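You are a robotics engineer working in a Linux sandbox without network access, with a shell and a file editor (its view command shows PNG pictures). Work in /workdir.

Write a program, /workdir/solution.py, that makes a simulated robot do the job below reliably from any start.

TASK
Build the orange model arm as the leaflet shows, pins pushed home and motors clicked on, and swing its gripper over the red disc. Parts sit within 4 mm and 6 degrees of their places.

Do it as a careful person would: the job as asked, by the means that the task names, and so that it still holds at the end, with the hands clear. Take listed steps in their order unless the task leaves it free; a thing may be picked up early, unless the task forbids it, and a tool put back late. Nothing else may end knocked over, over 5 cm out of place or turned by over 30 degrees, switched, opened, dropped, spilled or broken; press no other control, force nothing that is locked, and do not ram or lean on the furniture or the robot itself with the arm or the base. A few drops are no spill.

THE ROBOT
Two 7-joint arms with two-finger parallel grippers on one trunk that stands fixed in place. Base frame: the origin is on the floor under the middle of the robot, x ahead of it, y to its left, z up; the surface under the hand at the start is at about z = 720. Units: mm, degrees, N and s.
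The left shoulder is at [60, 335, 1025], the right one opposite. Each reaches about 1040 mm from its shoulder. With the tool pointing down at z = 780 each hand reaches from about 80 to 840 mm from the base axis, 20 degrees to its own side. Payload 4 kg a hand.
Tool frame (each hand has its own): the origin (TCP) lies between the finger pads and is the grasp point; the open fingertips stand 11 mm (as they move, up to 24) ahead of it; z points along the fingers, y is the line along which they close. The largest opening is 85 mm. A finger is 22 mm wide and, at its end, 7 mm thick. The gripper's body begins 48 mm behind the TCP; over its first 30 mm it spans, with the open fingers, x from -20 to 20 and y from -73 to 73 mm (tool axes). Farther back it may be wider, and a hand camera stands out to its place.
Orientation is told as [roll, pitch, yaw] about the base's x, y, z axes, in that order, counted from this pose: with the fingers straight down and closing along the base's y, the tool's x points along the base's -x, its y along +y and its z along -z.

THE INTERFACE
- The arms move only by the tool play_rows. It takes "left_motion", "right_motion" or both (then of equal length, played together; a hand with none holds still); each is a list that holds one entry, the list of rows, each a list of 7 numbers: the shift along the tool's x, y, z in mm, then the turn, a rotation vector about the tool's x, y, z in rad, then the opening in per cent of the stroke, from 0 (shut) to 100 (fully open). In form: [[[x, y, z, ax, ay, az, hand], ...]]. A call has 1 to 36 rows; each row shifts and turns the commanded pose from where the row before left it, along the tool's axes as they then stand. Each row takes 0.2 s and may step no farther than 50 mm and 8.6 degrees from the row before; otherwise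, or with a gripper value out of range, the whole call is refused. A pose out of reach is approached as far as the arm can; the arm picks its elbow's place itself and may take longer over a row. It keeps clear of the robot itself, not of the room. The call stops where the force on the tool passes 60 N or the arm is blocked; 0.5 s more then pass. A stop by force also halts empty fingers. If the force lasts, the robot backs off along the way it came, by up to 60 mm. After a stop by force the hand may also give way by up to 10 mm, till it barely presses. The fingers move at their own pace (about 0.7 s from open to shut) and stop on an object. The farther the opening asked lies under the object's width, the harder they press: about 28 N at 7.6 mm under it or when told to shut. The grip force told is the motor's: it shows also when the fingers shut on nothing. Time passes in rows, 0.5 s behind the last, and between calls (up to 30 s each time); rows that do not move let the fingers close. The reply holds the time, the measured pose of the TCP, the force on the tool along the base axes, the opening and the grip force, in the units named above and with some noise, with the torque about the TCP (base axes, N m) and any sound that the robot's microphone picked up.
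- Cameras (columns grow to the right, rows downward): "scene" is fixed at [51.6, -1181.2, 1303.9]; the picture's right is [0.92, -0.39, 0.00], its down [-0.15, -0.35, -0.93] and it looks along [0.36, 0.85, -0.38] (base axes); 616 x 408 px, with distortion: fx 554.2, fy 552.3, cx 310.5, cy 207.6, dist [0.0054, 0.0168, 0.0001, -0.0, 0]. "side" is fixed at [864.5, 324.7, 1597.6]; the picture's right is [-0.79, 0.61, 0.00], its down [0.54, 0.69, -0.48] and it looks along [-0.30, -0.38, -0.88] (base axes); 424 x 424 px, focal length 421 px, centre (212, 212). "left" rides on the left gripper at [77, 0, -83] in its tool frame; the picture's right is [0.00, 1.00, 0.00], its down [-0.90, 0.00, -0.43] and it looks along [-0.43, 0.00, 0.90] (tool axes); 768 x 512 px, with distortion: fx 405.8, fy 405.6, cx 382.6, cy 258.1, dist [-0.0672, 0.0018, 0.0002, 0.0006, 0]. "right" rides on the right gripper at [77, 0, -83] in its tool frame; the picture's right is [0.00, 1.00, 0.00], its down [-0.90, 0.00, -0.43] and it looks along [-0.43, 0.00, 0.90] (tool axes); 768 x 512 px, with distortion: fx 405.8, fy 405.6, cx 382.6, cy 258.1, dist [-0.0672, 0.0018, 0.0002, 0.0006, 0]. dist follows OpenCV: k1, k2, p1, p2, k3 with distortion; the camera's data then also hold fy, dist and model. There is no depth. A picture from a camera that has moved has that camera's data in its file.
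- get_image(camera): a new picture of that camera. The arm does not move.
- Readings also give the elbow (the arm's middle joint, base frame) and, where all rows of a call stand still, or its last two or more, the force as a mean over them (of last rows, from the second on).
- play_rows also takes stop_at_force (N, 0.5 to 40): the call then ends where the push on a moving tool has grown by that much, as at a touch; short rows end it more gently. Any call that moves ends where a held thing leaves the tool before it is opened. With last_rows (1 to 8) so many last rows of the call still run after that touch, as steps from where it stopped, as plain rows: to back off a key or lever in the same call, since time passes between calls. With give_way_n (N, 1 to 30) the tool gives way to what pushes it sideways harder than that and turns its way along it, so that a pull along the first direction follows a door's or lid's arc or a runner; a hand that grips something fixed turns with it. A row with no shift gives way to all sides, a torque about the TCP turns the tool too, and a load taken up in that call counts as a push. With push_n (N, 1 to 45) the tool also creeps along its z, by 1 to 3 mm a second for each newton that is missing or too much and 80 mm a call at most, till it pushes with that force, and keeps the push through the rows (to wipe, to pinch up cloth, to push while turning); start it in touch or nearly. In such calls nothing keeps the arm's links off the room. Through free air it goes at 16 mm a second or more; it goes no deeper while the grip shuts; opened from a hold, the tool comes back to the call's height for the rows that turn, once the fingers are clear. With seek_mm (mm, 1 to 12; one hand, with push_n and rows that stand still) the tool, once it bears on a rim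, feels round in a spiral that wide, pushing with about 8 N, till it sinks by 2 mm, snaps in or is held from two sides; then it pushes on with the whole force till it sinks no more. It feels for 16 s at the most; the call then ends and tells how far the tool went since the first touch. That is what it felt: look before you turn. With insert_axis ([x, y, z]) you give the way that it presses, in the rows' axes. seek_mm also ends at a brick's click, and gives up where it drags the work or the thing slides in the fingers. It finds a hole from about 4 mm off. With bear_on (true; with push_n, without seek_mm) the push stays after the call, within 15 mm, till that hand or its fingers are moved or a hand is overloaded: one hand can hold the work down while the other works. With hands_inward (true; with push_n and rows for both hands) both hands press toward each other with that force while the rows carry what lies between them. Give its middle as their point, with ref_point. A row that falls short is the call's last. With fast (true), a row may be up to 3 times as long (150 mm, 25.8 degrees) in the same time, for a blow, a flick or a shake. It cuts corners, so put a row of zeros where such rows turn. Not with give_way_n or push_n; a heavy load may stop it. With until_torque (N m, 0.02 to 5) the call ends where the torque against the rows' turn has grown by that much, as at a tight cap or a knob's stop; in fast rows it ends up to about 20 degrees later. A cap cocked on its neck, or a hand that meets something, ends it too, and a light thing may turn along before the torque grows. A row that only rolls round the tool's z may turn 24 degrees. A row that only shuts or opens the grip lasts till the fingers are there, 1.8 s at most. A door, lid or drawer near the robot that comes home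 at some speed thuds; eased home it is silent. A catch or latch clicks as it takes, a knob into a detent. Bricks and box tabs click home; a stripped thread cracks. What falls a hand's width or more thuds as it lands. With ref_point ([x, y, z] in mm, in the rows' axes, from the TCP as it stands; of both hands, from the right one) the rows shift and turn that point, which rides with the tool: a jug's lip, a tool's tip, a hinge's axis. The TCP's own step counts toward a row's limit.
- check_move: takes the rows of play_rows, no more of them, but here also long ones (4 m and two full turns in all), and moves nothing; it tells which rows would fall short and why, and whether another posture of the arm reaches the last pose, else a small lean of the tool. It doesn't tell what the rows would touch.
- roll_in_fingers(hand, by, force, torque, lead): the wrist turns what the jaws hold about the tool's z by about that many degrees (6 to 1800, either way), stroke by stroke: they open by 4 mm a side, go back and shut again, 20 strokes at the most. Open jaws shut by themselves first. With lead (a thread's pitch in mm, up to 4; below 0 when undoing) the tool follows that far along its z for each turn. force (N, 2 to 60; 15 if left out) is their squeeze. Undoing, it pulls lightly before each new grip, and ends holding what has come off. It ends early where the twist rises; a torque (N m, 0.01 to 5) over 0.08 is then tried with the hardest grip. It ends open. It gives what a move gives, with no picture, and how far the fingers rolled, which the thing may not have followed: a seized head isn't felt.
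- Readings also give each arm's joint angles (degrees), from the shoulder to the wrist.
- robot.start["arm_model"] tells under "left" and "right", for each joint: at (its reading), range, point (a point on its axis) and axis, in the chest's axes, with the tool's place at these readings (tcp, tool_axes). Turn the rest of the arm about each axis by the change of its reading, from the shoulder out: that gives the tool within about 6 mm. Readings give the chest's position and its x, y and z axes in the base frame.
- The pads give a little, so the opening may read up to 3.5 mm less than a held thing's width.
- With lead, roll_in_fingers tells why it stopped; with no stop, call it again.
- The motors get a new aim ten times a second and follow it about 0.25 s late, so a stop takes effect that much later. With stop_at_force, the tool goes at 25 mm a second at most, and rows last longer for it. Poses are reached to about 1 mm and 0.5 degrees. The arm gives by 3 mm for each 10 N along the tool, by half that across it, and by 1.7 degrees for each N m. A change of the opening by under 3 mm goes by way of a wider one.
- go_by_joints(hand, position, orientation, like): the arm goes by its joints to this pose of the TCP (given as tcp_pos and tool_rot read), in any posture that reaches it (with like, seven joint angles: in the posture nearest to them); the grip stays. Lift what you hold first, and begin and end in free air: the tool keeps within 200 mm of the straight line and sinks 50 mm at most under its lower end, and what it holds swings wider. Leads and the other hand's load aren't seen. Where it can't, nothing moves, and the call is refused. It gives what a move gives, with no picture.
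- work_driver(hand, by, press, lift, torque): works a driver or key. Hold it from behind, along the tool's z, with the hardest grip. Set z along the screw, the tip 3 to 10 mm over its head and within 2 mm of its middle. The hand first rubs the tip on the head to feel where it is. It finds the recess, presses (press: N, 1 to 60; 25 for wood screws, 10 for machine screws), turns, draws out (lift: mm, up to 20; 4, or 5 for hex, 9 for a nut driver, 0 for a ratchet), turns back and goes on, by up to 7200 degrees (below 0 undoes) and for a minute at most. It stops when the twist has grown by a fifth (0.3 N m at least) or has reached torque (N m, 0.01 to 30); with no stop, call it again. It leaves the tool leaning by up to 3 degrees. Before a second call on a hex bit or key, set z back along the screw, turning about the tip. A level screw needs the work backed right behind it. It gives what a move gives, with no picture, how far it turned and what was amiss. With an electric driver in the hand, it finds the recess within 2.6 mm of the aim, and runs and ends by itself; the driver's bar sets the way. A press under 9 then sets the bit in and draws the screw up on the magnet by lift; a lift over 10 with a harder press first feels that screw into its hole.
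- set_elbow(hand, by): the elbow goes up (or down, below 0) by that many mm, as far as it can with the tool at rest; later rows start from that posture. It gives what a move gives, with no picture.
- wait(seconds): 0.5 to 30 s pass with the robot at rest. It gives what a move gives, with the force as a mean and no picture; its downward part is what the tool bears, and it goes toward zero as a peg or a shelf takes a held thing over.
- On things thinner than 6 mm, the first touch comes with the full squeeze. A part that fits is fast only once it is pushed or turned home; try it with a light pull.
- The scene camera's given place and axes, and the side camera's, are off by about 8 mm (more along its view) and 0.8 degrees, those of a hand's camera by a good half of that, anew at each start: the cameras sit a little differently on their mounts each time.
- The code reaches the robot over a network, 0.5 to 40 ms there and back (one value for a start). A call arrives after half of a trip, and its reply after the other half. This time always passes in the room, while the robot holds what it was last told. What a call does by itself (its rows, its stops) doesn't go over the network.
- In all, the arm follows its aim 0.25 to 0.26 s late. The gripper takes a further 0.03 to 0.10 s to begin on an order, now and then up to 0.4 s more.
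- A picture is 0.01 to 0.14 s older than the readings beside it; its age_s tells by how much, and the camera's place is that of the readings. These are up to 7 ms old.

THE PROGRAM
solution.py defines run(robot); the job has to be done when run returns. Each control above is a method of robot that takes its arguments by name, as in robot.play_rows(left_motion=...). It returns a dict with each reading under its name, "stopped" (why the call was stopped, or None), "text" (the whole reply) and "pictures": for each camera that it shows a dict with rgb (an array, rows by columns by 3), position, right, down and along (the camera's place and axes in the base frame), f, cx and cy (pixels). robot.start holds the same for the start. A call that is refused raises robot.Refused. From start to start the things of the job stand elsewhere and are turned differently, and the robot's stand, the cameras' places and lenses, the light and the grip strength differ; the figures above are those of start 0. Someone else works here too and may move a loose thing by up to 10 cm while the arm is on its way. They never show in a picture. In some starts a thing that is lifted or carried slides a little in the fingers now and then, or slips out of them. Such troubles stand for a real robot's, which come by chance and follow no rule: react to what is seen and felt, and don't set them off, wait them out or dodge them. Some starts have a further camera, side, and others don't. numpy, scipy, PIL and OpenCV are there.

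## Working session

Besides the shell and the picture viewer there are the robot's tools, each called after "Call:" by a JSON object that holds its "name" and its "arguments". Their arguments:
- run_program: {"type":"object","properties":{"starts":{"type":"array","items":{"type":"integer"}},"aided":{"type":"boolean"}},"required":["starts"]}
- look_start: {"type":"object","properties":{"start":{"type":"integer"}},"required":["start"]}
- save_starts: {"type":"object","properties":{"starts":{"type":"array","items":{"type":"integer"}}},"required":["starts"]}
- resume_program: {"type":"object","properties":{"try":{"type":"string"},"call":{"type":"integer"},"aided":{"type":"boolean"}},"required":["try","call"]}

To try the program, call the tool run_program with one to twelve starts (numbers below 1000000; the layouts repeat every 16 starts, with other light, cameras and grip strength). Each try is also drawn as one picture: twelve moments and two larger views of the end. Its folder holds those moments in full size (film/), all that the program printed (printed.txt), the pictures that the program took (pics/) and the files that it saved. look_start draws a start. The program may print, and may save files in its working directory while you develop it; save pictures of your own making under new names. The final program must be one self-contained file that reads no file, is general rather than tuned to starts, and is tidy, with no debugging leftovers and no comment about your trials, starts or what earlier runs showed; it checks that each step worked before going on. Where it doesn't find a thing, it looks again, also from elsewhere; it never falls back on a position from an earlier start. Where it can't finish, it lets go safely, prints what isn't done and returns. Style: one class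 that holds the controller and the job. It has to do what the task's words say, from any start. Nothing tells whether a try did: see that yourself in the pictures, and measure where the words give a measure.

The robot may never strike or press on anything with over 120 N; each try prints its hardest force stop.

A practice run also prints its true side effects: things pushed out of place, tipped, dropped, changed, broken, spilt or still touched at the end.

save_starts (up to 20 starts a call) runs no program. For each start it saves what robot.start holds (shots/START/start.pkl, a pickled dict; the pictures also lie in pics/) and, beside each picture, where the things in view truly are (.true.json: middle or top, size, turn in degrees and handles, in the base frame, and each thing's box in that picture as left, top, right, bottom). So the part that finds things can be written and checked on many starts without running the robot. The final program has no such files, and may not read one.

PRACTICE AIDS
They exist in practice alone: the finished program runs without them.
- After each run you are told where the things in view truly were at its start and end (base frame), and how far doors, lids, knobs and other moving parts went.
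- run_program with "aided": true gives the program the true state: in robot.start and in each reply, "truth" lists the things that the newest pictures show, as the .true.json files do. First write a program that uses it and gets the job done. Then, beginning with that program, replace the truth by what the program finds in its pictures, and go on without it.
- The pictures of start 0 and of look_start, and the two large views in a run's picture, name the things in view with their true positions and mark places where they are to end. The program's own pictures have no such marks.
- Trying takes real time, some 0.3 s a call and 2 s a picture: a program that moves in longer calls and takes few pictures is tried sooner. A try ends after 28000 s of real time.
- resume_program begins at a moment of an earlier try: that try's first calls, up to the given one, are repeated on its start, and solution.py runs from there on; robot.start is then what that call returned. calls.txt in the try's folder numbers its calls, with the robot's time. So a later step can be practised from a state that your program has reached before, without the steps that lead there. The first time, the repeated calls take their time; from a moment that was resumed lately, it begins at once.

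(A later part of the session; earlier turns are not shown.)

```bash
cd /workdir; cat src/a_geometry.py src/b_arm.py; awk 'length>120{print FILENAME":"FNR": "length}' src/*.py | wc -l;  awk 'length>125{print FILENAME":"FNR": "length}' src/*.py
```

```text
import contextlib
import functools
import itertools
from types import SimpleNamespace

import cv2
import numpy as np
from scipy.spatial import ConvexHull, cKDTree
from scipy.spatial.transform import Rotation

X, Y, Z = np.eye(3)


# ---------------------------------------------------------------- rigid poses (4 x 4, mm)

def unit(v):
    v = np.asarray(v, float)
    return v / np.maximum(np.linalg.norm(v, axis=-1, keepdims=True), 1e-12)


def pose(place=(0, 0, 0), axes=None):
    T = np.eye(4)
    T[:3, 3] = place
    if axes is not None:
        T[:3, :3] = axes
    return T


def shift(x=0.0, y=0.0, z=0.0):
    return pose((x, y, z))


def turn(axis, degrees):
    return pose(axes=Rotation.from_rotvec(unit(axis) * np.radians(degrees)).as_matrix())


def inverse(T):
    return np.linalg.inv(T)


def apply(T, points):
    return np.asarray(points, float) @ T[:3, :3].T + T[:3, 3]


def from_step(step):
    """The pose of a shift (mm) and a rotation vector (rad)."""
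    return pose(step[:3], Rotation.from_rotvec(step[3:6]).as_matrix())


def to_step(T):
    return np.r_[T[:3, 3], Rotation.from_matrix(T[:3, :3]).as_rotvec()]


def apart(A, B):
    """Distance (mm) and angle (degrees) between two poses."""
    step = to_step(inverse(A) @ B)
    return np.linalg.norm(step[:3]), np.degrees(np.linalg.norm(step[3:]))


def angle(a, b):
    return np.degrees(np.arccos(np.clip(np.sum(unit(a) * unit(b), -1), -1, 1)))


def aligned(a, b):
    """The least rotation that takes direction a to direction b."""
    axis = np.cross(a, b)
    if np.linalg.norm(axis) < 1e-9:
        axis = np.cross(a, X if abs(unit(a)[0]) < 0.9 else Y)
    return turn(axis, angle(a, b))


def heading(v):
    return np.degrees(np.arctan2(v[1], v[0]))


# ---------------------------------------------------------------- shapes made of convex solids

def extent(points):
    middle = (points.min(0) + points.max(0)) / 2
    return dict(points=points, middle=middle, reach=points.max(0) - middle,
                radius=np.linalg.norm(points - middle, axis=1).max())


def solid(points, paint, creased=True):
    """A convex solid: its face planes and its edges with the normals on either side."""
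    points = np.asarray(points, float)
    hull = ConvexHull(points)
    normals = hull.equations[:, :3]
    face, corner = np.nonzero(hull.neighbors > np.arange(len(normals))[:, None])
    other = hull.neighbors[face, corner]
    bend = np.sum(normals[face] * normals[other], 1)
    keep = (bend < 0.99999) & (creased | (bend > 0.5))
    face, corner, other, bend = face[keep], corner[keep], other[keep], bend[keep]
    ends = [points[hull.simplices[face, (corner + k) % 3]] for k in (1, 2)]
    crease = np.select([bend < 0.5, bend < 0.75], [1.0, 0.25]) * creased
    planes = hull.equations[np.unique(hull.equations.round(4), axis=0, return_index=True)[1]]
    return SimpleNamespace(planes=planes, faces=points[hull.simplices], paint=paint, crease=crease,
                           edges=np.stack(ends + [normals[face], normals[other]], 1), **extent(points[hull.vertices]))


def block(xs, ys, zs, paint, bevel=0.0):
    corners = np.array(list(itertools.product(xs, ys, zs)), float)
    if bevel:
        out = np.sign(corners - corners.mean(0))
        ball = unit([v for v in itertools.product((0, 1), repeat=3) if any(v)])
        corners = (corners[:, None] + bevel * out[:, None] * (ball - 1)).reshape(-1, 3)
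    return solid(corners, paint)


def circle(radius, z=0.0, at=(0, 0)):
    a = np.linspace(0, 2 * np.pi, 32 if radius > 13 else 20 if radius > 4.5 else 12, endpoint=False)
    radius = radius * 2 / (1 + np.cos(a[1] / 2))
    return np.c_[at[0] + radius * np.cos(a), at[1] + radius * np.sin(a), np.full(len(a), float(z))]


def drum(radius, zs, paint, top=0.0, foot=0.0, at=(0, 0)):
    """An upright cylinder whose upper and lower rims may be rounded."""
    rim = circle(radius)
    rings = []
    for z, bevel, way in ((zs[0], foot, 1), (zs[1], top, -1)):
        for a in np.radians([0, 45, 90] if bevel else [0]):
            rings.append(rim * (1 - bevel * (1 - np.cos(a)) / radius) + (*at, z + way * bevel * (1 - np.sin(a))))
    return solid(np.vstack(rings), paint)


def slab(profile, ys, paint):
    """A profile in x and z, drawn out along y."""
    return solid([(x, y, z) for x, z in profile for y in ys], paint)


def arched(xs, zs, top, foot=0.0):
    """A rectangular profile with rounded upper and lower corners."""
    return [(x - sx * r * (1 - np.cos(a)), z - sz * r * (1 - np.sin(a)))
            for x, sx in zip(xs, (-1, 1)) for z, sz, r in zip(zs, (-1, 1), (foot, top))
            for a in np.linspace(0, np.pi / 2, 5 if r else 1)]


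def mark(loop, normal):
    """A closed line on a face: the rim of a hole, a screw head, a change of colour."""
    loop = np.asarray(loop, float)
    normals = np.tile(normal, (len(loop), 1))
    return np.stack([loop, np.roll(loop, -1, 0), normals, normals], 1)


def window(xs, ys, z, way=1):
    return mark([(xs[0], ys[0], z), (xs[1], ys[0], z), (xs[1], ys[1], z), (xs[0], ys[1], z)], way * Z)


def bore(radius, x, z, half_width):
    """Both rims of a hole along y."""
    return np.vstack([mark(circle(radius, y, (x, z))[:, [0, 2, 1]], np.sign(y) * Y)
                      for y in (-half_width, half_width)])


def shape(solids, marks=()):
    edges = [s.edges for s in solids] + list(marks)
    owner = np.concatenate([np.full(len(e), k if k < len(solids) else -1) for k, e in enumerate(edges)])
    crease = np.concatenate([s.crease for s in solids] + [np.ones(len(m)) for m in marks])
    return SimpleNamespace(solids=solids, edges=np.vstack(edges), owner=owner, crease=crease,
                           **extent(np.vstack([s.points for s in solids])))


def hidden(form, points, eye, owner=None, margin=-0.1):
    """Which points the shape, grown by the margin, hides from the eye."""
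    covered = np.zeros(len(points), bool)
    lengths = np.linalg.norm(eye - points, axis=1)
    rays = (points - eye) / lengths[:, None]

    def passes(body):
        offset = body.middle - eye
        along = rays @ offset
        nearest = np.minimum(np.maximum(along, 0), lengths)
        return offset @ offset - nearest * (2 * along - nearest) < (body.radius + 2 * abs(margin)) ** 2

    for k, s in enumerate(form.solids if passes(form).any() else ()):
        near = ~covered & passes(s)
        if owner is not None:
            near &= owner != k
        if near.any():
            slope = s.planes[:, :3] @ rays[near].T + 1e-9
            t = (margin - s.planes @ np.r_[eye, 1])[:, None] / slope
            enter = np.maximum(np.where(slope < 0, t, 0).max(0), 0)
            covered[near] = enter < np.minimum(np.where(slope > 0, t, np.inf).min(0), lengths[near])
    return covered


def outline(form, eye, spacing):
    """Evenly spaced points on the edges of a shape that are seen from the eye."""
    a, b, n1, n2 = form.edges.transpose(1, 0, 2)
    sight = eye - (a + b) / 2
    front1, front2 = np.sum(n1 * sight, 1) > 0, np.sum(n2 * sight, 1) > 0
    rim = front1 != front2
    sight = unit(sight)
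    grazing = np.clip(np.minimum(np.sum(n1 * sight, 1), np.sum(n2 * sight, 1)) * 5 - 0.5, 0, 1)
    weight = np.where(rim, 1.0, form.crease * grazing)
    seen = np.nonzero(weight > 0)[0]
    lengths = np.linalg.norm(np.cross(b[seen] - a[seen], sight[seen]), axis=1) + 1e-9
    ends = np.cumsum(lengths)
    stations = np.arange(spacing / 2, ends[-1], spacing)
    k = np.searchsorted(ends, stations)
    edge = seen[k]
    points = b[edge] + ((ends[k] - stations) / lengths[k])[:, None] * (a[edge] - b[edge])
    shown = ~hidden(form, points, eye, form.owner[edge])
    edge = edge[shown]
    return SimpleNamespace(points=points[shown], along=unit(b[edge] - a[edge]), outward=n1[edge] + n2[edge],
                           rim=rim[edge], weight=weight[edge], owner=form.owner[edge])


def skin(form, spacing):
    """Points spread over the surface of a shape, with the paint at each."""
    spots, paints = [], []
    for s in form.solids:
        points = [s.points]
        for corners in s.faces:
            sides = np.linalg.norm(np.roll(corners, 1, 0) - np.roll(corners, 2, 0), axis=1)
            apex, left, right = np.roll(corners, -sides.argmin(), 0)
            base = np.linspace(left, right, int(1.5 * sides.min() / spacing) + 2)
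            points.append(np.linspace(apex, base, int(1.5 * sides.max() / spacing) + 2).reshape(-1, 3))
        points = np.vstack(points)
        spots.append(points[np.unique(np.round(points / spacing) @ (1, 1e3, 1e6), return_index=True)[1]])
        paints += [s.paint] * len(spots[-1])
    return np.vstack(spots), np.array(paints)


def gap(form, T, points, limit):
    """The least distance, up to the limit, from a shape at pose T to any of the points."""
    def around(body, columns):
        near = abs(columns - body.middle[:, None]) < body.reach[:, None] + max(limit, 0)
        return columns[:, near[0] & near[1] & near[2]]

    columns = around(form, T[:3, :3].T @ points.T - (T[:3, 3] @ T[:3, :3])[:, None])
    for s in form.solids if columns.size else ():
        near = around(s, columns)
        if near.size:
            limit = min(limit, (s.planes[:, :3] @ near + s.planes[:, 3:]).max(0).min())
    return limit


def least_gap(form, T, clouds, limit):
    """The same, to several clouds of points."""
    beyond = abs(apply(inverse(T), [cloud.middle for cloud in clouds] or np.zeros((0, 3))) - form.middle) - form.reach
    for cloud, away in zip(clouds, np.linalg.norm(np.maximum(beyond, 0), axis=1)):
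        if away < cloud.radius + limit:
            limit = gap(form, T, cloud.points, limit)
    return limit


def placed(body, T):
    """The points on a body at pose T, with a ball around them."""
    return SimpleNamespace(points=apply(T, body.cloud), middle=apply(T, body.form.middle), radius=body.form.radius)


# ---------------------------------------------------------------- the robot's arms

DOWN = np.diag([-1.0, 1.0, -1.0])
SIDE = {"left": 1, "right": -1}
CAMERA = pose((77, 0, -83), np.array([Y, unit((-0.903, 0, -0.43)), unit((-0.43, 0, 0.903))]).T)
SWIVELS = np.radians(np.arange(-30, 101, 10))
USUAL = 5


def from_angles(place, angles):
    return pose(place, Rotation.from_euler("xyz", angles, degrees=True).as_matrix() @ DOWN)


def to_angles(T):
    return Rotation.from_matrix(T[:3, :3] @ DOWN).as_euler("xyz", degrees=True)


def measure_arm(start, hand):
    """Shoulder, link lengths and joint ranges of an arm."""
    model = start["arm_model"][hand]
    point = np.array(model["point"])
    return SimpleNamespace(side=SIDE[hand], limits=np.array(model["range"]),
                           shoulder=np.array(start["chest position"]) + point[1] @ np.array(start["chest axes"]),
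                           upper=np.linalg.norm(point[3] - point[1]), fore=np.linalg.norm(point[5] - point[3]),
                           hand=np.linalg.norm(model["tcp"] - point[5]))


def postures(arm, poses):
    """For each tool pose and each swivel of the elbow: joint angles, elbow, and degrees left to the nearest limit."""
    poses = np.reshape(poses, (-1, 1, 4, 4))
    mirror = np.array([1, arm.side, 1])
    tool_x, tool_z = poses[..., :3, 0] * mirror, poses[..., :3, 2] * mirror
    wrist = (poses[..., :3, 3] - arm.shoulder) * mirror - arm.hand * tool_z
    span = np.linalg.norm(wrist, axis=-1, keepdims=True)
    ahead = wrist / span
    out = unit(np.cross(Z, ahead))
    along = np.minimum((span ** 2 + arm.upper ** 2 - arm.fore ** 2) / (2 * span), arm.upper - 1e-3)
    elbow = along * ahead + np.sqrt(np.maximum(arm.upper ** 2 - along ** 2, 0)) * (
        np.cos(SWIVELS)[:, None] * np.cross(ahead, out) + np.sin(SWIVELS)[:, None] * out)
    link, across, angles = Z, Y, []
    for following in (unit(elbow), unit(wrist - elbow), tool_z):
        hinge = unit(np.cross(link, following))
        angles.append(np.arctan2(np.sum(np.cross(across, hinge) * link, -1), np.sum(across * hinge, -1)))
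        angles.append(np.arccos(np.clip(np.sum(link * following, -1), -1, 1)))
        link, across = following, hinge
    hinge = np.cross(tool_x, tool_z)
    angles.append(np.arctan2(np.sum(np.cross(across, hinge) * link, -1), np.sum(across * hinge, -1)))
    joints = np.degrees(np.stack(angles, -1)) * (-1, 1, 1, 1, 1, 1, 1)
    room = np.minimum(joints - arm.limits[:, 0], arm.limits[:, 1] - joints).min(-1)
    room = np.minimum(room, (arm.upper + arm.fore - 6 - span[..., 0]) / 2)
    room = np.minimum(room, np.minimum(joints[..., 5], joints[..., 1] + 8) - 6)
    return SimpleNamespace(joints=joints, elbow=elbow * mirror + arm.shoulder, room=room)


def between(A, B, count, long_way=False):
    """Poses from A (left out) to B: the tool's axis tips the short way while the tool rolls about it."""
    tip = to_step(aligned(A[:3, 2], B[:3, 2]))
    roll = to_step(inverse(from_step(tip) @ pose(axes=A[:3, :3])) @ pose(axes=B[:3, :3]))[5]
    roll -= 2 * np.pi * np.sign(roll) * long_way
    parts = np.arange(1, count + 1)[:, None] / count
    poses = np.tile(np.eye(4), (count, 1, 1))
    poses[:, :3, :3] = (Rotation.from_rotvec(parts * tip[3:]).as_matrix() @ A[:3, :3]
                        @ Rotation.from_rotvec(parts * roll * Z).as_matrix())
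    poses[:, :3, 3] = A[:3, 3] + parts * (B[:3, 3] - A[:3, 3])
    return poses
34
src/e_kit.py:105: 126
src/e_kit.py:110: 126
src/g_builder.py:256: 128
src/j_handling.py:101: 129
src/j_handling.py:173: 131
src/j_handling.py:438: 127
```

```bash
cd /workdir; cat src/c_vision.py src/d_parts.py
```

```text
# ---------------------------------------------------------------- pictures

def told_pose(picture):
    axes = np.array([picture["right"], picture["down"], picture["along"]], float).T
    return pose(picture["position"], Rotation.from_matrix(axes).as_matrix())


def make_view(picture):
    """A picture freed of its lens distortion and balanced so that the grey bench looks grey."""
    focal, centre = np.array([picture["f"], picture.get("fy", picture["f"])]), np.array([picture["cx"], picture["cy"]])
    lens = np.array([[focal[0], 0, centre[0]], [0, focal[1], centre[1]], [0, 0, 1]], float)
    image = cv2.GaussianBlur(np.asarray(picture["rgb"], np.float32), (0, 0), 0.6)
    maps = cv2.initUndistortRectifyMap(lens, np.array(picture.get("dist", np.zeros(5)), float), None, lens,
                                       image.shape[1::-1], cv2.CV_32FC1)
    image = cv2.remap(image, *maps, cv2.INTER_CUBIC, borderMode=cv2.BORDER_REPLICATE).clip(1, None)
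    some = image[::4, ::4].reshape(-1, 3)
    tint = some / some.mean(1, keepdims=True)
    grey = (np.ptp(tint, axis=1) < 0.25) & (some.min(1) > 60) & (some.max(1) < 245) & (tint[:, 1] < 1.06)
    if grey.mean() > 0.1:
        image /= np.median(tint[grey], 0)
    return SimpleNamespace(image=image, focal=focal, centre=centre, screens=[], levels={},
                           light=float(np.median(some[grey if grey.mean() > 0.1 else ...].mean(1))))


def pixels(view, points):
    """Where points given in the camera's axes fall in the picture."""
    return points[..., :2] / np.maximum(points[..., 2:], 1.0) * view.focal + view.centre


def inside(view, uv, border=3):
    height, width = view.image.shape[:2]
    return np.all((uv >= border) & (uv <= (width - 1 - border, height - 1 - border)), -1)


def sample(image, uv):
    flat = np.asarray(uv, np.float32).reshape(-1, 2)
    count = len(flat)
    flat = np.pad(flat, ((0, 256 - count % 256), (0, 0))).reshape(-1, 256, 2)
    values = cv2.remap(image, flat, None, cv2.INTER_LINEAR, borderMode=cv2.BORDER_REPLICATE)
    return values.reshape(-1, *image.shape[2:])[:count].reshape(uv.shape[:-1] + image.shape[2:])


def covered(view, points, others):
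    """Which points the hands or other things hide from the camera."""
    result = np.zeros(len(points), bool)
    for form, T, margin in view.screens + [(form, T, -0.6) for form, T in others] if len(points) else ():
        back = inverse(T)
        result |= hidden(form, apply(back, points), apply(back, view.camera[:3, 3]), margin=margin)
    return result


def best_views(views, points, count=4):
    """The few views that show the points best."""
    def merit(view):
        local = apply(inverse(view.camera), points)
        shown = inside(view, pixels(view, local))
        shown[shown] = ~covered(view, points[shown], ())
        return shown.mean() ** 2 / max(np.linalg.norm(local.mean(0)), 250)

    return sorted(views, key=merit)[-count:] if len(views) > count else views


def trace(view, form, T, others=(), spacing=4.0):
    """The visible edge points of a shape at pose T, with their pixels and outward normals in the picture."""
    C = inverse(view.camera) @ T
    eye = inverse(C)[:3, 3]
    distance = np.linalg.norm(eye - form.middle)
    line = outline(form, eye, max(spacing * distance / view.focal[0], form.radius / 50))
    uv = pixels(view, apply(C, line.points))
    keep = inside(view, uv) & (apply(C, line.points)[:, 2] > 20)
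    keep[keep] = ~covered(view, apply(T, line.points[keep]), others)
    line = SimpleNamespace(**{name: value[keep] for name, value in vars(line).items()})
    line.uv, line.local, line.C, line.zoom = uv[keep], apply(C, line.points), C, max(1, 250 / distance)
    along = unit(pixels(view, apply(C, line.points + 0.2 * line.along)) - line.uv)
    normal = np.c_[-along[:, 1], along[:, 0]]
    outward = np.sum((pixels(view, apply(C, line.points + 0.2 * line.outward)) - line.uv) * normal, 1)
    line.normal = normal * np.where(outward < 0, -1, 1)[:, None]
    return line


def find_edges(view, line, reach):
    """For each edge point, the offset (pixels) and strength of the likeliest edge across it."""
    reach = round(2 * reach * line.zoom) / 2
    offsets = np.arange(-reach - 1.5, reach + 1.6, 0.5)
    along = line.normal[:, ::-1] * (1, -1)
    across = line.uv[:, None] + offsets[:, None] * line.normal[:, None]
    profile = sum(sample(view.image, across + k * along[:, None]) for k in (-1.2, 0, 1.2)) / 3
    slope = np.sqrt(np.mean((profile[:, 2:] - profile[:, :-2]) ** 2, 2))
    before, here, after = slope[:, :-2], slope[:, 1:-1], slope[:, 2:]
    offsets = offsets[2:-2]
    merit = ((here >= before) & (here > after)) * here / (here + 12) * np.exp(-0.7 * (offsets / reach) ** 2)
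    rows, best = np.arange(len(merit)), merit.argmax(1)
    before, here, after = before[rows, best], here[rows, best], after[rows, best]
    found = merit[rows, best] > 0
    fine = np.clip(0.25 * (after - before) / np.maximum(2 * here - before - after, 1e-6), -0.5, 0.5)
    return offsets[best] + fine * found, here * found


def edge_equations(view, line, reach):
    """Offsets of the edges, their weights, and their slopes by the shape's pose and by the camera's."""
    offset, strength = find_edges(view, line, reach)
    x, y, z = line.local.T
    nx, ny = (line.normal * view.focal).T
    push = np.c_[nx, ny, -(nx * x + ny * y) / z] / z[:, None] / line.zoom
    own = push @ line.C[:3, :3]
    return SimpleNamespace(offset=offset / line.zoom, weight=line.weight * np.clip((strength - 1.5) / 6, 0, 1),
                           by_shape=np.c_[own, np.cross(line.points, own)],
                           by_camera=-np.c_[push, np.cross(line.local, push)])


def robust_step(slopes, offset, weight, information, pull, scale):
    """One step of a least-squares fit that ignores stray edges."""
    step = np.zeros(len(information))
    for _ in range(5):
        w = weight / (1 + ((offset - slopes @ step) / scale) ** 2) ** 2 / (0.6 + scale) ** 2
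        normal = slopes.T @ (w[:, None] * slopes) + information
        step = np.linalg.solve(normal, slopes.T @ (w * offset) + information @ pull)
    return step


def fit(views, form, T, spread, others=(), reaches=(6, 4, 2.5, 2, 2), frame=np.eye(4)):
    """Draws a shape onto the edges in the views. The spread (mm, degrees) is how sure T is, along the frame's axes."""
    start, to_frame = T @ frame, inverse(frame)
    information = np.diag(1 / np.r_[spread[:3], np.radians(spread[3:])] ** 2)
    carry = np.kron(np.eye(2), frame[:3, :3])
    carry[:3, 3:] = np.cross(frame[:3, 3], frame[:3, :3].T).T
    for reach in reaches:
        rows = [edge_equations(view, line, reach) for view in views
                for line in [trace(view, form, T, others)] if len(line.uv) > 3]
        if not rows:
            break
        slopes, offset, weight = (np.concatenate([getattr(row, name) for row in rows])
                                  for name in ("by_shape", "offset", "weight"))
        step = robust_step(slopes @ carry, offset, weight, information, to_step(inverse(T @ frame) @ start), reach / 2.5)
        T = T @ frame @ from_step(step) @ to_frame
    return T


# ---------------------------------------------------------------- the shapes of the kit and of the hand

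def plate_shape():
    screws = [mark(circle(3.8, 10.5, (x, y)), Z) for x in (-45, 185) for y in (-50, 50)]
    return shape([block((-55, 195), (-60, 60), (0, 10), "navy", 1.2), drum(10, (10, 30), "steel", 2.8),
                  drum(6, (10, 24), "steel", 2.3, at=(145, 0))], screws)


def stand_shape():
    rails = [block((x - 1.5, x + 1.5), (102, 131), (14, 19), "steel") for x in (8, 22, 78, 92)]
    return shape([block((-22, 22), (-18, 18), (0, 24), "steel"), block((77, 113), (-17, 17), (0, 68), "steel"),
                  block((22, 77), (-12, 12), (0, 3.5), "steel"), block((42.5, 57.5), (12, 102), (0, 3.5), "steel"),
                  block((3, 97), (102, 131), (0, 14), "steel")] + rails,
                 [window((-11, 11), (-8, 8), 24), window((84, 106), (-10, 10), 68)])


def leaflet_shape():
    return shape([slab([(0, 5), (1.8, 4), (150.3, 261.2), (148.5, 262.2)], (-210, 210), "white"),
                  block((0, 193), (-210, 210), (0, 2), "white")])


def turret_shape():
    return shape([drum(29, (0, 24), "orange", 0.5), slab(arched((-15, 23), (24, 56), 5.2), (-16, 16), "orange"),
                  block((-46, -24), (-14, 14), (12, 24), "orange", 1.7), drum(4.8, (24, 30), "steel", 1, at=(-33, 0))],
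                 [window((-6.6, 14.6), (-7.5, 7.5), 56), bore(5, 4, 43, 16), mark(circle(9), -Z)])


def lower_arm_shape():
    ball = 3.2 * unit([v for v in itertools.product((-1, 0, 1), repeat=3) if any(v)])

    def piece(*stations):
        core = np.array([(x + dx, y, z) for x, z in stations for dx in (-13, 13) for y in (-10.6, 10.6)])
        return solid((core[:, None] + ball).reshape(-1, 3), "orange", False)

    solids, holes = [piece((7, -23.7), (-7, 23.7))], []
    for s in (1, -1):
        solids += [piece((7 * s, -23.7 * s), (7 * s, -34.4 * s)),
                   block((7 * s - 10.2, 7 * s + 10.2), (-6.5, 6.5), sorted((-36 * s, -63.5 * s)), "orange", 1)]
        holes.append(bore(5, 7 * s, -50.5 * s, 6.5))
    return shape(solids, holes)


def forearm_shape():
    pegs = [drum(3, (25.5, 33), "steel", 1, at=(x, 0)) for x in (40, 118)]
    return shape([slab(arched((-20, 20), (0, 36), 6.9, 3.4), (-15.9, 15.9), "orange"),
                  block((-58, -18), (-14.3, 14.3), (0.5, 16.6), "steel", 2.4),
                  block((17, 141), (-12.2, 12.2), (6, 25.6), "orange", 2.2),
                  block((138.4, 171.8), (-15.9, 15.9), (0.3, 26), "orange"), drum(4.8, (36, 44.5), "steel", 1)] + pegs,
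                 [window((144.4, 165.8), (-9.7, 9.7), 26), bore(4.9, 0, 13.3, 15.9)])


def gripper_shape():
    claws = [slab([(2.1 * s, 0), (4.8 * s, 0), (8.9 * s, 22.4), (2.1 * s, 22.4)], (-4.8, 4.8), "black") for s in (-1, 1)]
    return shape([block((-14, 14), (-13, 13), (63, 80), "white", 1.5),
                  block((-10, 10), (-9, 9), (22.4, 64), "white", 1.2)] + claws)


def conduit_shape():
    bend = np.linspace(0, np.pi, 11)
    path = np.r_[[[39, 0, 12.5]], np.c_[39 * np.cos(bend), 0 * bend, 20.2 + 20.4 * np.sin(bend)], [[-39, 0, 12.5]]]
    rings = [apply(pose(p) @ aligned(Z, t), circle(5.4)) for p, t in zip(path, unit(np.gradient(path, axis=0)))]
    return shape([drum(8.8, (0, 12.5), "black", 0.5, at=(x, 0)) for x in (-39, 39)]
                 + [solid(np.vstack(pair), "black", False) for pair in zip(rings, rings[1:])])


def motor_shape(paint):
    return shape([drum(11.9, (11.2, 30.1), paint, 2.2), drum(11.9, (0, 11.2), "steel", 0.5)])


def pedestal_shape():
    return shape([drum(28.9, (0, 23.7), "black", 0.5), drum(8, (23.7, 46.3), "steel", 3)], [mark(circle(11), -Z)])


def post_shape():
    return shape([drum(15, (0, 15.8), "steel", 0.5), drum(9, (15.8, 60), "steel", 0.5), drum(5, (60, 69), "steel", 1.7)])


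def cradle_shape():
    return shape([drum(22.8, (0, 19.7), "steel", 0.5)], [mark(circle(17.5, 19.7), Z), mark(circle(6), -Z)])


def disc_shape(pattern=()):
    return shape([drum(29, (6.6, 18.5), "red", 0.4, 0.4), drum(16, (0, 6.6), "red")], pattern)


def pin_shape():
    return shape([drum(10.9, (-16.8, 0), "black", 1, 1.9), drum(4, (0, 31.4), "steel", 2.2)])


def fingertip(opening):
    """How far the fingertips stand ahead of the TCP."""
    return min(24.0, np.sqrt(57.15 ** 2 - (opening / 2 - 4.9) ** 2) - 32)


@functools.lru_cache(maxsize=None)
def hand_shape(opening):
    """Fingers, links, body, camera and wrist in the tool's axes, at a whole number of mm of opening."""
    half, tip = opening / 2, fingertip(opening)
    knuckle = np.interp(opening, (0, 28, 85), (62, 68, 72)), np.interp(opening, (0, 28, 85), (-62, -68, -88))
    links = [(11, [(half, tip), (half + 7, tip), (half + 7, tip - 38), (half, tip - 38)]),
             (9, [(half + 6, tip - 2), (half + 13.5, tip - 7), (half + 14, tip - 40), (half + 6, tip - 40)]),
             (19.5, [(half + 1, tip - 43), (half + 4, tip - 37), (half + 11, tip - 37), (half + 14, tip - 43),
                     (20, -82), (6, -72)]),
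             (13.5, [(half + 8, tip - 41), (half + 27, tip - 41), (half + 31, tip - 47), (knuckle[0], knuckle[1]),
                     (knuckle[0] - 5, knuckle[1] - 8), (30, -92)])]
    fingers = [solid([(x, s * y, z) for y, z in profile for x in (-width, width)], "black")
               for width, profile in links for s in (-1, 1)]
    return shape(fingers + [block((-20, 20), (-42, 42), (-101, -48), "black"), drum(46, (-350, -135), "white"),
                            drum(38, (-135, -98), "black"), block((-54, -28), (-17, 17), (-120, -82), "black"),
                            block((30, 99), (-15, 15), (-120, -84), "black"),
                            block((35, 80), (-45, 45), (-170, -135), "white")])


@functools.lru_cache(maxsize=None)
def hand_body(opening):
    return SimpleNamespace(form=hand_shape(opening), cloud=skin(hand_shape(opening), 4)[0])
```

```bash
cd /workdir; cat src/e_kit.py; sed -n 1,153p src/f_search.py; sed -n 214,400p src/f_search.py
```

```text
# ---------------------------------------------------------------- the kit: how each part rests and is held

PAINTS = dict(orange=0, red=1, blue=2, navy=2, black=3, steel=4, white=4)
SINGLE = np.eye(4)[None]
ROUND = np.array([turn(Z, a) for a in range(0, 360, 15)])


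def halves(axis):
    return np.array([np.eye(4), turn(axis, 180)])


def hold(T, width, cost=0.0, spares=(20, 13, 7), square=None):
    """A tool pose in a part's axes: the width there, how poor a hold it is, and how much wider to open for it.

    square: what the pose becomes when a part that is taken with leaning fingers turns square to them.
    """
    return SimpleNamespace(pose=T, width=width, cost=cost, spares=spares, square=T if square is None else square)


def leaning(grips):
    """The good grips with the fingers leant to either side, which reaches a little farther."""
    return [hold(grip.pose @ shift(z=12) @ turn(X, lean) @ shift(z=-15), grip.width + 3, grip.cost, (17, 12),
                 grip.pose @ shift(z=-7)) for grip in grips if grip.cost < 2.5 for lean in (-16, 16)]


def list_grips(form, cloud, pinches, is_round):
    """Every way to hold a part."""
    grips = []
    for spot, closing, width, bites, cost in pinches:
        coaxial = is_round and closing is Z and not spot[0]
        for roll, degrees in itertools.product((0,) if is_round and closing is Y else (0, 180),
                                               (0,) if coaxial else range(0, 360, 15)):
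            facing = pose(spot) @ aligned(Y, closing) @ turn(Y, degrees) @ turn(Z, roll)
            for bite in bites:  # The least bites hold only aslant, with a corner of the pads.
                T = facing @ shift(z=bite - fingertip(width))
                if (bite > 2 or degrees % 90) and gap(hand_shape(round(width + 4)), T, cloud, 2) > 1.2:
                    grips.append(hold(T, width, cost + (max(bites) - bite) / 6))
    return grips


def part(form, paint, twins=SINGLE, downs=(-Z,), pinches=(), spacing=2.5):
    """A thing with its main paint and the turns that leave it unchanged.

    downs: the sides on which it can lie, the usual one first.
    pinches: spot, closing axis, width, how far the fingertips may reach past the spot, and how poor a hold that is.
    """
    cloud, paints = skin(form, spacing)
    return SimpleNamespace(form=form, paint=PAINTS[paint], twins=twins, is_round=twins is ROUND, cloud=cloud,
                           paints=np.array([PAINTS[p] for p in paints]), drawn=set(),
                           templates=[np.zeros((len(SIGHTS), *size), kind) for size, kind in (
                               ((40, 3), np.float32), ((40, 3), np.float32), ((12, 3), np.float32), ((12,), np.int32))],
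                           rests=[shift(z=(form.points @ down).max()) @ aligned(down, -Z) for down in unit(downs)],
                           grips=list_grips(form, cloud, pinches, twins is ROUND))


def make_kit():
    slant = (0.96, 0, 0.28)
    motor = [((0, 0, 19), Y, 24, (6, 10, 14), 0), ((0, 0, 11), Y, 24, (6, 9), 1), ((0, 0, 15), Y, 24, (1,), 2.5),
             ((0, 0, 3), Y, 24, (5,), 2.5), ((0, 0, 26), Y, 24, (5,), 2.5), ((0, 0, 15), Z, 30.1, (3,), 4)]
    pin = part(pin_shape(), "black", ROUND, [(0.975, 0, 0.22), X, -Z], [
        ((0, 0, -7), Y, 22, (4, 7), 0), ((0, 0, -10.5), Y, 22, (4.5, 7.5), 0), ((0, 0, -11.5), Y, 22, (3,), 1.2),
        ((0, 0, 23), Y, 8, (3,), 2), ((0, 0, -8), Y, 22, (0,), 3), ((0, 0, 7.3), Z, 48.2, (4,), 5)])
    return {
        "plate": part(plate_shape(), "navy", spacing=4),
        "stand": part(stand_shape(), "steel"),
        "leaflet": part(leaflet_shape(), "white", spacing=10),
        "forearm": part(forearm_shape(), "orange", SINGLE, [-Z, Y, -Y, (0.05, 0.54, 0.84), (0.05, -0.54, 0.84)], [
            ((0, 0, 20), Y, 32, (8, 14), 0), ((35, 0, 16), Y, 24.4, (6, 10), 0.7), ((80, 0, 16), Y, 24.4, (6, 10), 2),
            ((80, 0, 16), Z, 19.6, (6, 12), 3), ((-40, 0, 9), Y, 28.6, (5,), 3), ((-40, 0, 8.5), Z, 16, (5,), 4),
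            ((155, 0, 13), Y, 31.8, (5,), 5)]),
        "lower arm": part(lower_arm_shape(), "orange", halves(Y), [-Y, Y, (0.97, 0, 0.23), -Z], [
            ((-7, 0, 30), X, 32.4, (6, 9), 0.5), ((-6, 0, 26), Y, 27.6, (8, 14), 0), ((-7, 0, 52), Y, 13, (8, 12), 1),
            ((-7, 0, 52), X, 20.4, (4, 10), 1.5), ((0, 0, 0), slant, 31.1, (4, 9), 0),
            ((-3, 0, 10), slant, 31.1, (4, 9), 0), ((0, 0, 0), Y, 27.6, (6, 11), 0)]),
        "turret": part(turret_shape(), "orange", SINGLE,
                       [-Z, (0, 0.93, 0.37), (0, -0.93, 0.37), (0.98, 0, 0.22), (-0.7, 0, 0.72), Z], [
            ((4, 0, 42), Y, 32, (7, 13), 0), ((4, 0, 42), X, 38, (7, 13), 0.3), ((0, 0, 14), Y, 58, (5, 9), 1),
            ((0, 0, 14), (1, 1, 0), 58, (5, 9), 1), ((0, 0, 14), (1, -1, 0), 58, (5, 9), 1),
            ((0, 23, 12), Z, 24, (4.5,), 4), ((0, -23, 12), Z, 24, (4.5,), 4), ((-38, 0, 18), Y, 28, (5,), 4)]),
        "disc": part(disc_shape(), "red", ROUND, [-Z, Z, X], [
            ((0, 0, 12.5), Y, 58, (5, 8), 0), ((0, 0, 12.5), Y, 58, (2.5, 1), 3), ((23, 0, 12.5), Z, 12, (4.5,), 4)]),
        "blue motor": part(motor_shape("blue"), "blue", ROUND, [-Z, X, Z], motor),
        "pedestal": part(pedestal_shape(), "black", ROUND, [-Z, X, (0.71, 0, 0.7)], [
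            ((0, 0, 13), Y, 58, (5, 9), 0), ((0, 0, 35), Y, 16, (5, 9), 1.5), ((20, 0, 12), Z, 23.7, (6,), 4)]),
        "conduit": part(conduit_shape(), "black", halves(Z), [-Z, (0, -0.99, 0.12)], [
            ((0, 0, 40.6), Y, 10.8, (7, 13), 0), ((39, 0, 7), Y, 17.6, (4,), 2.5), ((0, 0, 40.6), Z, 10.8, (2.5,), 3),
            ((39, 0, 6), X, 17.6, (4, 1), 3)]),
        "shoulder pin": pin,
        "elbow pin": pin,
        "black motor": part(motor_shape("black"), "black", ROUND, [-Z, X, Z], motor),
        "gripper": part(gripper_shape(), "white", halves(Z), [-Z, (0, -1, -0.1), (-1, 0, -0.1), Z], [
            ((0, 0, 72), X, 28, (4, 6.5), 0), ((0, 0, 72), Y, 26, (4, 6.5), 0), ((0, 0, 76), X, 28, (4, 6.5), 0.7),
            ((0, 0, 76), Y, 26, (4, 6.5), 0.7), ((0, 0, 42), X, 20, (5, 9), 1), ((0, 0, 42), Y, 18, (5, 9), 1)]),
        "cradle": part(cradle_shape(), "steel", ROUND, [-Z, Z, X], [
            ((0, 0, 11), Y, 45.6, (4, 7), 0), ((0, 0, 10), Y, 45.6, (1,), 3), ((12, 0, 10), Z, 19.7, (6,), 4)]),
        "post": part(post_shape(), "steel", ROUND, [-Z, (0.99, 0, 0.14)], [
            ((0, 0, 45), Y, 18, (6, 12), 0), ((0, 0, 30), Y, 18, (6, 10), 0.5), ((0, 0, 8), Y, 30, (4, 9), 2),
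            ((0, 0, 40), Y, 18, (1,), 3)])}


# The flat, round parts look alike either way up: the pose turned over, and a shape with the marks that tell.
FACES = {"cradle": (shift(z=19.7) @ turn(X, 180), cradle_shape()),
         "disc": (shift(z=25.1) @ turn(X, 180), disc_shape([mark(circle(radius, 18.5), Z) for radius in (11.2, 21.4, 25.3)]))}


def step(name, parent, seat, depth, way=-Z, force=6, clicks=False, proud=0.0):
    """A step of the leaflet: the part's seat on its parent, how deep it goes and which way (in its own axes)."""
    return SimpleNamespace(name=name, parent=parent, seat=seat, depth=depth, way=way, force=force, clicks=clicks, proud=proud)


STEPS = [step("pedestal", "plate", shift(z=10), 20),
         step("post", "plate", shift(145, 0, 10), 14),
         step("turret", "pedestal", shift(z=23.8), 22.5),
         step("cradle", "post", shift(z=60), 9),
         step("black motor", "turret", shift(-33, 0, 24), 6, clicks=True),
         step("disc", "cradle", shift(z=13.1), 6.6),
         step("lower arm", "turret", shift(-3, 0, 93.6), 26),
         step("shoulder pin", "turret", shift(4, -16, 43) @ turn(X, -90), 24.4, Z, force=3, proud=7),
         step("forearm", "lower arm", shift(-7, 0, 37.6), 26),
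         step("blue motor", "forearm", shift(z=36), 8.5, clicks=True),
         step("elbow pin", "forearm", shift(0, -15.9, 13.3) @ turn(X, -90), 24.4, Z, force=3, proud=7),
         step("conduit", "forearm", shift(79, 0, 25.6), 7.4, force=3),
         step("gripper", "forearm", shift(155.6, 0, -37), 63, force=3)]
STEP = {each.name: each for each in STEPS}
RACK = [shift(x, 98, 15.8) @ turn(X, -65) for x in (15, 85)]


# ---------------------------------------------------------------- finding things in pictures

SIGHTS = np.array([(np.sqrt(1 - z * z) * np.cos(2.39996 * k), np.sqrt(1 - z * z) * np.sin(2.39996 * k), z)
                   for k, z in enumerate(np.linspace(-0.99, 0.99, 100))], np.float32)
UNSEEN = np.array(8 * [0.2] + 5 * [0.4], np.float32)


def ramp(value, low, high):
    return np.clip((value - low) / (high - low), 0, 1)


def paint_layers(image, usual):
    """How well each pixel fits each paint. Glare washes colours out, so pale pixels count a little for them."""
    hue, rich, bright = cv2.split(cv2.cvtColor(image / usual, cv2.COLOR_RGB2HSV))
    dull = ramp(rich * np.minimum(bright, 1), 0.3, 0.18)
    washed = 0.25 * ramp(rich, 0.25, 0.12) * ramp(bright, 1.0, 1.2)
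    coloured = [np.maximum(washed, ramp(abs((hue - middle + 180) % 360 - 180), width + 8, width)
                           * ramp(rich, least, least + 0.12) * ramp(bright, 0.15, 0.3))
                for middle, width, least in ((26, 14, 0.22), (352, 12, 0.14), (218, 18, 0.1))]
    return np.dstack(coloured + [dull * ramp(bright, 0.85, 0.6), dull * ramp(bright, 0.3, 0.5)])


def edge_layers(image):
    """How well each pixel lies near an edge in each of eight directions."""
    gx, gy = (cv2.Sobel(image, -1, *order, scale=1 / 8) for order in ((1, 0), (0, 1)))
    xx, yy, xy = (cv2.transform(product, np.full((1, 3), 1 / 3)) for product in (gx * gx, gy * gy, gx * gy))
    strength, doubled = ramp(np.sqrt(xx + yy), 2.0, 8.0), np.arctan2(2 * xy, xx - yy)
    layers = [cv2.GaussianBlur(cv2.dilate(strength * ramp(np.cos(doubled - k * np.pi / 4), 0.5, 0.9), np.ones((2, 2))),
                               (0, 0), 0.9) for k in range(8)]
    return np.dstack([layers[k] - 0.4 * layers[k - 4] for k in range(8)])


def clues(view, shrink, others):
    """The edge and paint layers of the shrunk picture, and where neither the hands nor known things are in the way."""
    if shrink not in view.levels:
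        image = cv2.resize(view.image, None, fx=1 / shrink, fy=1 / shrink, interpolation=cv2.INTER_AREA)
        view.levels[shrink] = np.dstack([edge_layers(image), paint_layers(image, view.light)]).astype(np.float16)
    layers = view.levels[shrink].astype(np.float32)
    free = np.pad(np.ones(np.subtract(layers.shape[:2], 2), np.uint8), 1)
    for form, T, *_ in view.screens + others:
        C = inverse(view.camera) @ T
        for s in form.solids:
            points = apply(C, s.points)
            if points[:, 2].max() > 20:
                rim = cv2.convexHull((pixels(view, points[points[:, 2] > 20]) / shrink).astype(np.int32))
                cv2.polylines(free, [rim], True, 0, 2)
                if s.paint != "navy":
                    cv2.fillConvexPoly(free, rim, 0)
    layers[free == 0] = UNSEEN
    return layers, free.astype(np.float32)


def templates(thing, sights):
    """Edge points, their directions, painted points and their paints, of a thing as seen from each of the SIGHTS."""
    for sight in set(sights.tolist()) - thing.drawn:
        eye = thing.form.middle + 350 * SIGHTS[sight]
        line = outline(thing.form, eye, thing.form.radius / 15)
        share = np.cumsum(line.weight * (1 + line.rim))
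        edge = np.searchsorted(share, (np.arange(40) + 0.5) / 40 * share[-1])
        some = np.arange(0, len(thing.cloud), len(thing.cloud) // 100)
        shown = some[~hidden(thing.form, thing.cloud[some], eye)]
        shown = shown[np.linspace(0, len(shown) - 1, 12).astype(int)]
        for store, value in zip(thing.templates, (line.points[edge], line.along[edge], thing.cloud[shown],
                                                  8 + thing.paints[shown])):
            store[sight] = value
        thing.drawn.add(sight)
    return thing.templates


def look_up(layers, u, v, layer=0):
    rows, columns, depth = np.atleast_3d(layers).shape
    u, v = np.clip(u, 0, columns - 1).astype(np.int32), np.clip(v, 0, rows - 1).astype(np.int32)
    return layers.ravel()[(v * columns + u) * depth + layer]


def projector(view, shrink):
    """The matrix that takes points of the room to homogeneous pixels of the shrunk picture."""
    lens = np.eye(4)
    lens[:2, :3] = np.c_[np.diag(view.focal), view.centre + 0.5] / shrink
    return lens @ inverse(view.camera)


def likeness(view, shrink, layers, thing, poses):
    """How well the picture shows the thing at each of the poses."""
    P = projector(view, shrink)[:3].astype(np.float32) @ poses
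    eyes = np.einsum("nji,nj->ni", poses[:, :3, :3], view.camera[:3, 3].astype(np.float32) - poses[:, :3, 3])
    sights = np.argmax((eyes - thing.form.middle.astype(np.float32)) @ SIGHTS.T, 1)
    points, along, painted, paint = templates(thing, sights)

    def project(stored, which, weight=1):
        return np.moveaxis(P[which, :, :3] @ stored[sights[which]].swapaxes(1, 2) + weight * P[which, :, 3:], 1, 0)

    u, v, depth = project(painted, slice(None))
    score = look_up(layers, u / depth, v / depth, paint[sights]).mean(1)
    good = score > 0.3
    (u, v, depth), (du, dv, dz) = project(points, good), project(along, good, 0)
    u, v = u / depth, v / depth
    direction = (np.arctan2(du - u * dz, v * dz - dv) * np.float32(8 / np.pi) + 8.5).astype(np.int32) & 7
    score[good] = look_up(layers, u, v, direction).mean(1) * (0.3 + 0.7 * score[good])
    return score * good


def prospects(views, thing, middles, shrink, others):
    """The spots, the most promising first, where a thing's middle may be, and a function that scores poses at them."""
    stacks, weights, promise = [], [], 0
    for view in views:
        layers, free = clues(view, shrink, list(others))
        P = projector(view, shrink).astype(np.float32)
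        u, v, depth = P[:3, :3] @ middles.T.astype(np.float32) + P[:3, 3:]
        depth = np.maximum(depth, 50)
        u, v = u / depth, v / depth
        size = int(thing.form.radius * view.focal[0] / np.median(depth).clip(150, 400) / shrink) | 1
        shown, paint, edges = (cv2.blur(layer * free, (k * size, k * size), borderType=cv2.BORDER_CONSTANT) for layer, k in (
            (1, 2), (layers[..., 8 + thing.paint], 1), (np.maximum.reduce(cv2.split(layers)[:8]), 2)))
        shown = np.pad(shown[1:-1, 1:-1], 1)
        weights.append(look_up(shown, u, v) ** 2 * (300 / np.maximum(depth, 300)) ** 2)
        likely = np.sqrt(np.abs(paint * edges))
        promise += weights[-1] * look_up(likely / (cv2.blur(likely, (5 * size, 5 * size)) + 0.1), u, v)
        stacks.append(layers)
    weights = np.array(weights)
    order = np.argsort(-promise / (weights.sum(0) + 0.05))
    weights *= weights >= np.maximum(np.sort(weights, 0)[-3:][0], 0.03)

    def score(poses, spots):
        total, poses = np.zeros(len(poses)), poses.astype(np.float32)
        for view, layers, weight in zip(views, stacks, weights[:, spots]):
            for some in np.array_split(np.nonzero(weight)[0], len(poses) // 4000 + 1):
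                total[some] += weight[some] * likeness(view, shrink, layers, thing, poses[some])
        return total / (weights[:, spots].sum(0) + 0.05)

    return order, score


def distinct(thing, poses, scores, count, spacing):
    """The few best poses that differ from each other by the spacing."""
    best = []
    for k in np.argsort(-scores)[:150]:
        if scores[k] > 0.1 and len(best) < count and all(misfit(thing, poses[k], other) > spacing for other in best):
            best.append(poses[k])
    return best


def match(views, thing, turns, spots, shrink, others=(), effort=1, spacing=12):
    """Tries a thing in each of the turns, shifted to the most promising of the spots. Gives the likeliest poses."""
    order, score = prospects(views, thing, spots + apply(turns[0], thing.form.middle), shrink, others)
    order = order[:effort * min(30000 // len(turns), 6000)]
    poses, order = np.repeat(turns, len(order), 0), np.tile(order, len(turns))
    poses[:, :3, 3] += spots[order]
    return distinct(thing, poses, score(poses, order), 2 + 2 * effort, spacing)


        some = some[~hidden(thing.form, thing.cloud[some], inverse(line.C)[:3, 3])]
        uv = pixels(view, apply(line.C, thing.cloud[some]))
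        shown = inside(view, uv) & ~covered(view, apply(T, thing.cloud[some]), others)
        if shown.any():
            paints = paint_layers(sample(view.image, uv[shown][None]), view.light)[0]
            colour = paints[np.arange(len(paints)), thing.paints[some[shown]]].mean()
            scores.append(np.average(edge_hits(view, line), weights=line.weight * (1 + line.rim)) * min(1, 0.25 + colour))
            shares.append(shown.mean())
    shares = np.array(shares) ** 2
    return (np.dot(scores, shares) / (shares.sum() + 0.04), np.sqrt(shares.sum())) if scores else (0.0, 0.0)


def calibrate(views, things, mounts, reach, seen=None):
    """One step of fitting the cameras' mounts and the poses of things that lie on the table, all together.

    things: shape and pose of each. seen: where each view shows the first thing, while the views still disagree.
    Gives the mounts, the poses, and how much higher the table lies.
    """
    hands, blocks, offsets, weights = list(mounts), [], [], []
    for (v, view), (k, (form, T)) in itertools.product(enumerate(views), enumerate(things)):
        P = seen[v] if seen else T
        line = trace(view, form, P, things[:k] + things[k + 1:])
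        if len(line.uv) > 8:
            row = edge_equations(view, line, reach)
            by_pose = row.by_shape @ np.kron(np.eye(2), T[:3, :3].T)
            blocks.append(np.hstack([row.by_camera * (hand == view.hand) for hand in hands] + [by_pose[:, 2:3]]
                                    + [by_pose[:, [0, 1, 5]] * (each == k) for each in range(len(things))]))
            offsets.append(row.offset + row.by_shape @ to_step(inverse(T) @ P))
            weights.append(row.weight / np.sqrt(1 + len(line.uv) / 60))
    information = np.diag(1 / np.array(2 * [5, 5, 5, 0.01, 0.01, 0.01] + [10] + len(things) * [20, 20, 0.2]) ** 2)
    change = robust_step(np.vstack(blocks), np.concatenate(offsets), np.concatenate(weights), information,
                         np.zeros(len(information)), 10 if seen else reach / 2.5)
    poses = [pose(T[:3, 3] + (x, y, change[12]), turn(Z, np.degrees(yaw))[:3, :3] @ T[:3, :3])
             for (_, T), (x, y, yaw) in zip(things, change[13:].reshape(-1, 3))]
    return {hand: mounts[hand] @ from_step(change[6 * k:]) for k, hand in enumerate(hands)}, poses, change[12]
```

```bash
cd /workdir; awk 'length>120{print FILENAME":"FNR": "$0}' src/*.py; tail -5 src/k_job.py; ls src; python3 -m pyflakes --version 2>&1 | head -1; python3 -m pycodestyle --version 2>&1 | head -1
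```

```text
src/c_vision.py:136:         step = robust_step(slopes @ carry, offset, weight, information, to_step(inverse(T @ frame) @ start), reach / 2.5)
src/d_parts.py:55:     claws = [slab([(2.1 * s, 0), (4.8 * s, 0), (8.9 * s, 22.4), (2.1 * s, 22.4)], (-4.8, 4.8), "black") for s in (-1, 1)]
src/d_parts.py:77:     return shape([drum(15, (0, 15.8), "steel", 0.5), drum(9, (15.8, 60), "steel", 0.5), drum(5, (60, 69), "steel", 1.7)])
src/e_kit.py:105:          "disc": (shift(z=25.1) @ turn(X, 180), disc_shape([mark(circle(radius, 18.5), Z) for radius in (11.2, 21.4, 25.3)]))}
src/e_kit.py:110:     return SimpleNamespace(name=name, parent=parent, seat=seat, depth=depth, way=way, force=force, clicks=clicks, proud=proud)
src/f_search.py:115:         shown, paint, edges = (cv2.blur(layer * free, (k * size, k * size), borderType=cv2.BORDER_CONSTANT) for layer, k in (
src/f_search.py:169:         score, kept = prospects(views, thing, spots, max(shrink, 2), others)[1], np.repeat(np.argsort(-scores)[:count], 40)
src/f_search.py:220:             scores.append(np.average(edge_hits(view, line), weights=line.weight * (1 + line.rim)) * min(1, 0.25 + colour))
src/g_builder.py:146:         """What it costs the arm to hold each pose: tilt, joints near their limits, reaching across. inf: out of reach."""
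src/g_builder.py:256:         return next((poses for poses in itertools.islice(self.routes(hand, self.aim[hand], goal, detours), 12 if detours else 3)
src/g_builder.py:268:         """Frees an arm that is flipped or wound up: swings it up and aside about its shoulder, then goes home by joints."""
src/h_seeing.py:16:     def look_at(self, target, distance, unlike=(), hands=tuple(SIDE), slants=(10, 30), ways=range(0, 360, 30), name=None,
src/h_seeing.py:23:         poses = np.array([pose(target) @ eye @ turn(X, 180) @ roll @ inverse(CAMERA) for eye in eyes for roll in ROUND[::2]])
src/h_seeing.py:26:         clouds = self.obstacles() + [placed(body, T) for hand in self.held for body, T in self.bodies(hand, self.tool(hand))]
src/h_seeing.py:30:             cost = self.strain(hand, poses) + np.array([np.dot(apart(self.aim[hand], T), (1 / 400, 1 / 120)) for T in poses])
src/h_seeing.py:72:         return cloud[:, 2].min() < self.table - 3 or any(gap(form, P, cloud, 0) < -3.5 for form, P in self.scenery(name))
src/h_seeing.py:89:         spots = grid(np.arange(340, 1050 if name == "leaflet" else 980, pitch), np.arange(-750, 700, pitch), [self.table])
src/h_seeing.py:102:             for T in match(views, thing, [turn(Z, yaw) @ rest for yaw in yaws], spots, shrink, self.scenery(name), effort,
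src/h_seeing.py:237:                 views += self.look_at(np.array([x, centre[1] + 300 * SIDE[hand], self.table]), 400, [], [hand], (10, 25, 40))
src/i_planning.py:83:             bodies = [(self.kit[name].form, P)] + [(form, backed(T, back)) for T in ends.values() for back in (0, HOVER)]
src/i_planning.py:103:                                           (min(OPEN, pick.grip.width + 12), put.grip.width, ((0, 0), (15, 0), (40, 0)))):
src/i_planning.py:105:                     room = gap(hand_shape(round(taking)), inverse(backed(given, giver_back)) @ backed(taken, taker_back),
src/i_planning.py:131:                                      self.shortlist(grips, puts[OTHER[hand]], 25), best.cost - 2 if best else np.inf) or best
src/j_handling.py:66:             for P in [P for view in views for P in match([view], thing, turns, spots, 4, self.scenery(load.name), 2, 8)]:
src/j_handling.py:101:                 return self.move_aside(name) if self.best_stance(name, P, grips, path) else self.clear_seat(name, P, grips, path)
src/j_handling.py:124:             if put and put.cost < bound and self.park(OTHER[hand]) and self.travel(hand, shift(z=30) @ put.pose, put.pose):
src/j_handling.py:173:                 least_gap(thing.form, shift(*(part * way + 1.5 * Z)) @ P, clouds, 40 * part) / part for part in (0.1, 0.3, 0.6, 1))
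src/j_handling.py:186:             tries = list(itertools.product((0.2, 0.5, 0.8), (0, -15, 15), (0, -25, 25), (0, -25, 25), range(0, 360, 90)))
src/j_handling.py:252:         """Whether the recent views show a part at its seat. It counts as built if it sits there, as loose if it sticks."""
src/j_handling.py:287:         """Measures the load and its seat, with the other hand looking on where one view isn't enough. False if unseen."""
src/j_handling.py:309:         """Pushes the load along the way to tool pose T, yielding to what rubs it sideways. Gives the mm it stays short."""
src/j_handling.py:420:         grips = [hold(aligned(Z, step.way) @ shift(z=-37.8 - lean / 9) @ turn(X, lean) @ shift(z=-fingertip(0)), 0, 0, (0,))
src/j_handling.py:438:         """Leads the end of the forearm round, loosely between the fingers: a little too far and back, to centre the joints."""
src/j_handling.py:448:             self.shift_built("turret", self.swung(heading(self.tool(hand)[:3, 3] - axis) - heading(start[:3, 3] - axis)))
        with contextlib.suppress(self.robot.Refused):
            for hand in list(self.held):
                self.let_go_safely(hand)
            for hand in SIDE:
                self.park(hand)
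a_geometry.py
b_arm.py
c_vision.py
d_parts.py
e_kit.py
f_search.py
g_builder.py
h_seeing.py
i_planning.py
j_handling.py
k_job.py
python3.13: No module named pyflakes
python3.13: No module named pycodestyle
```

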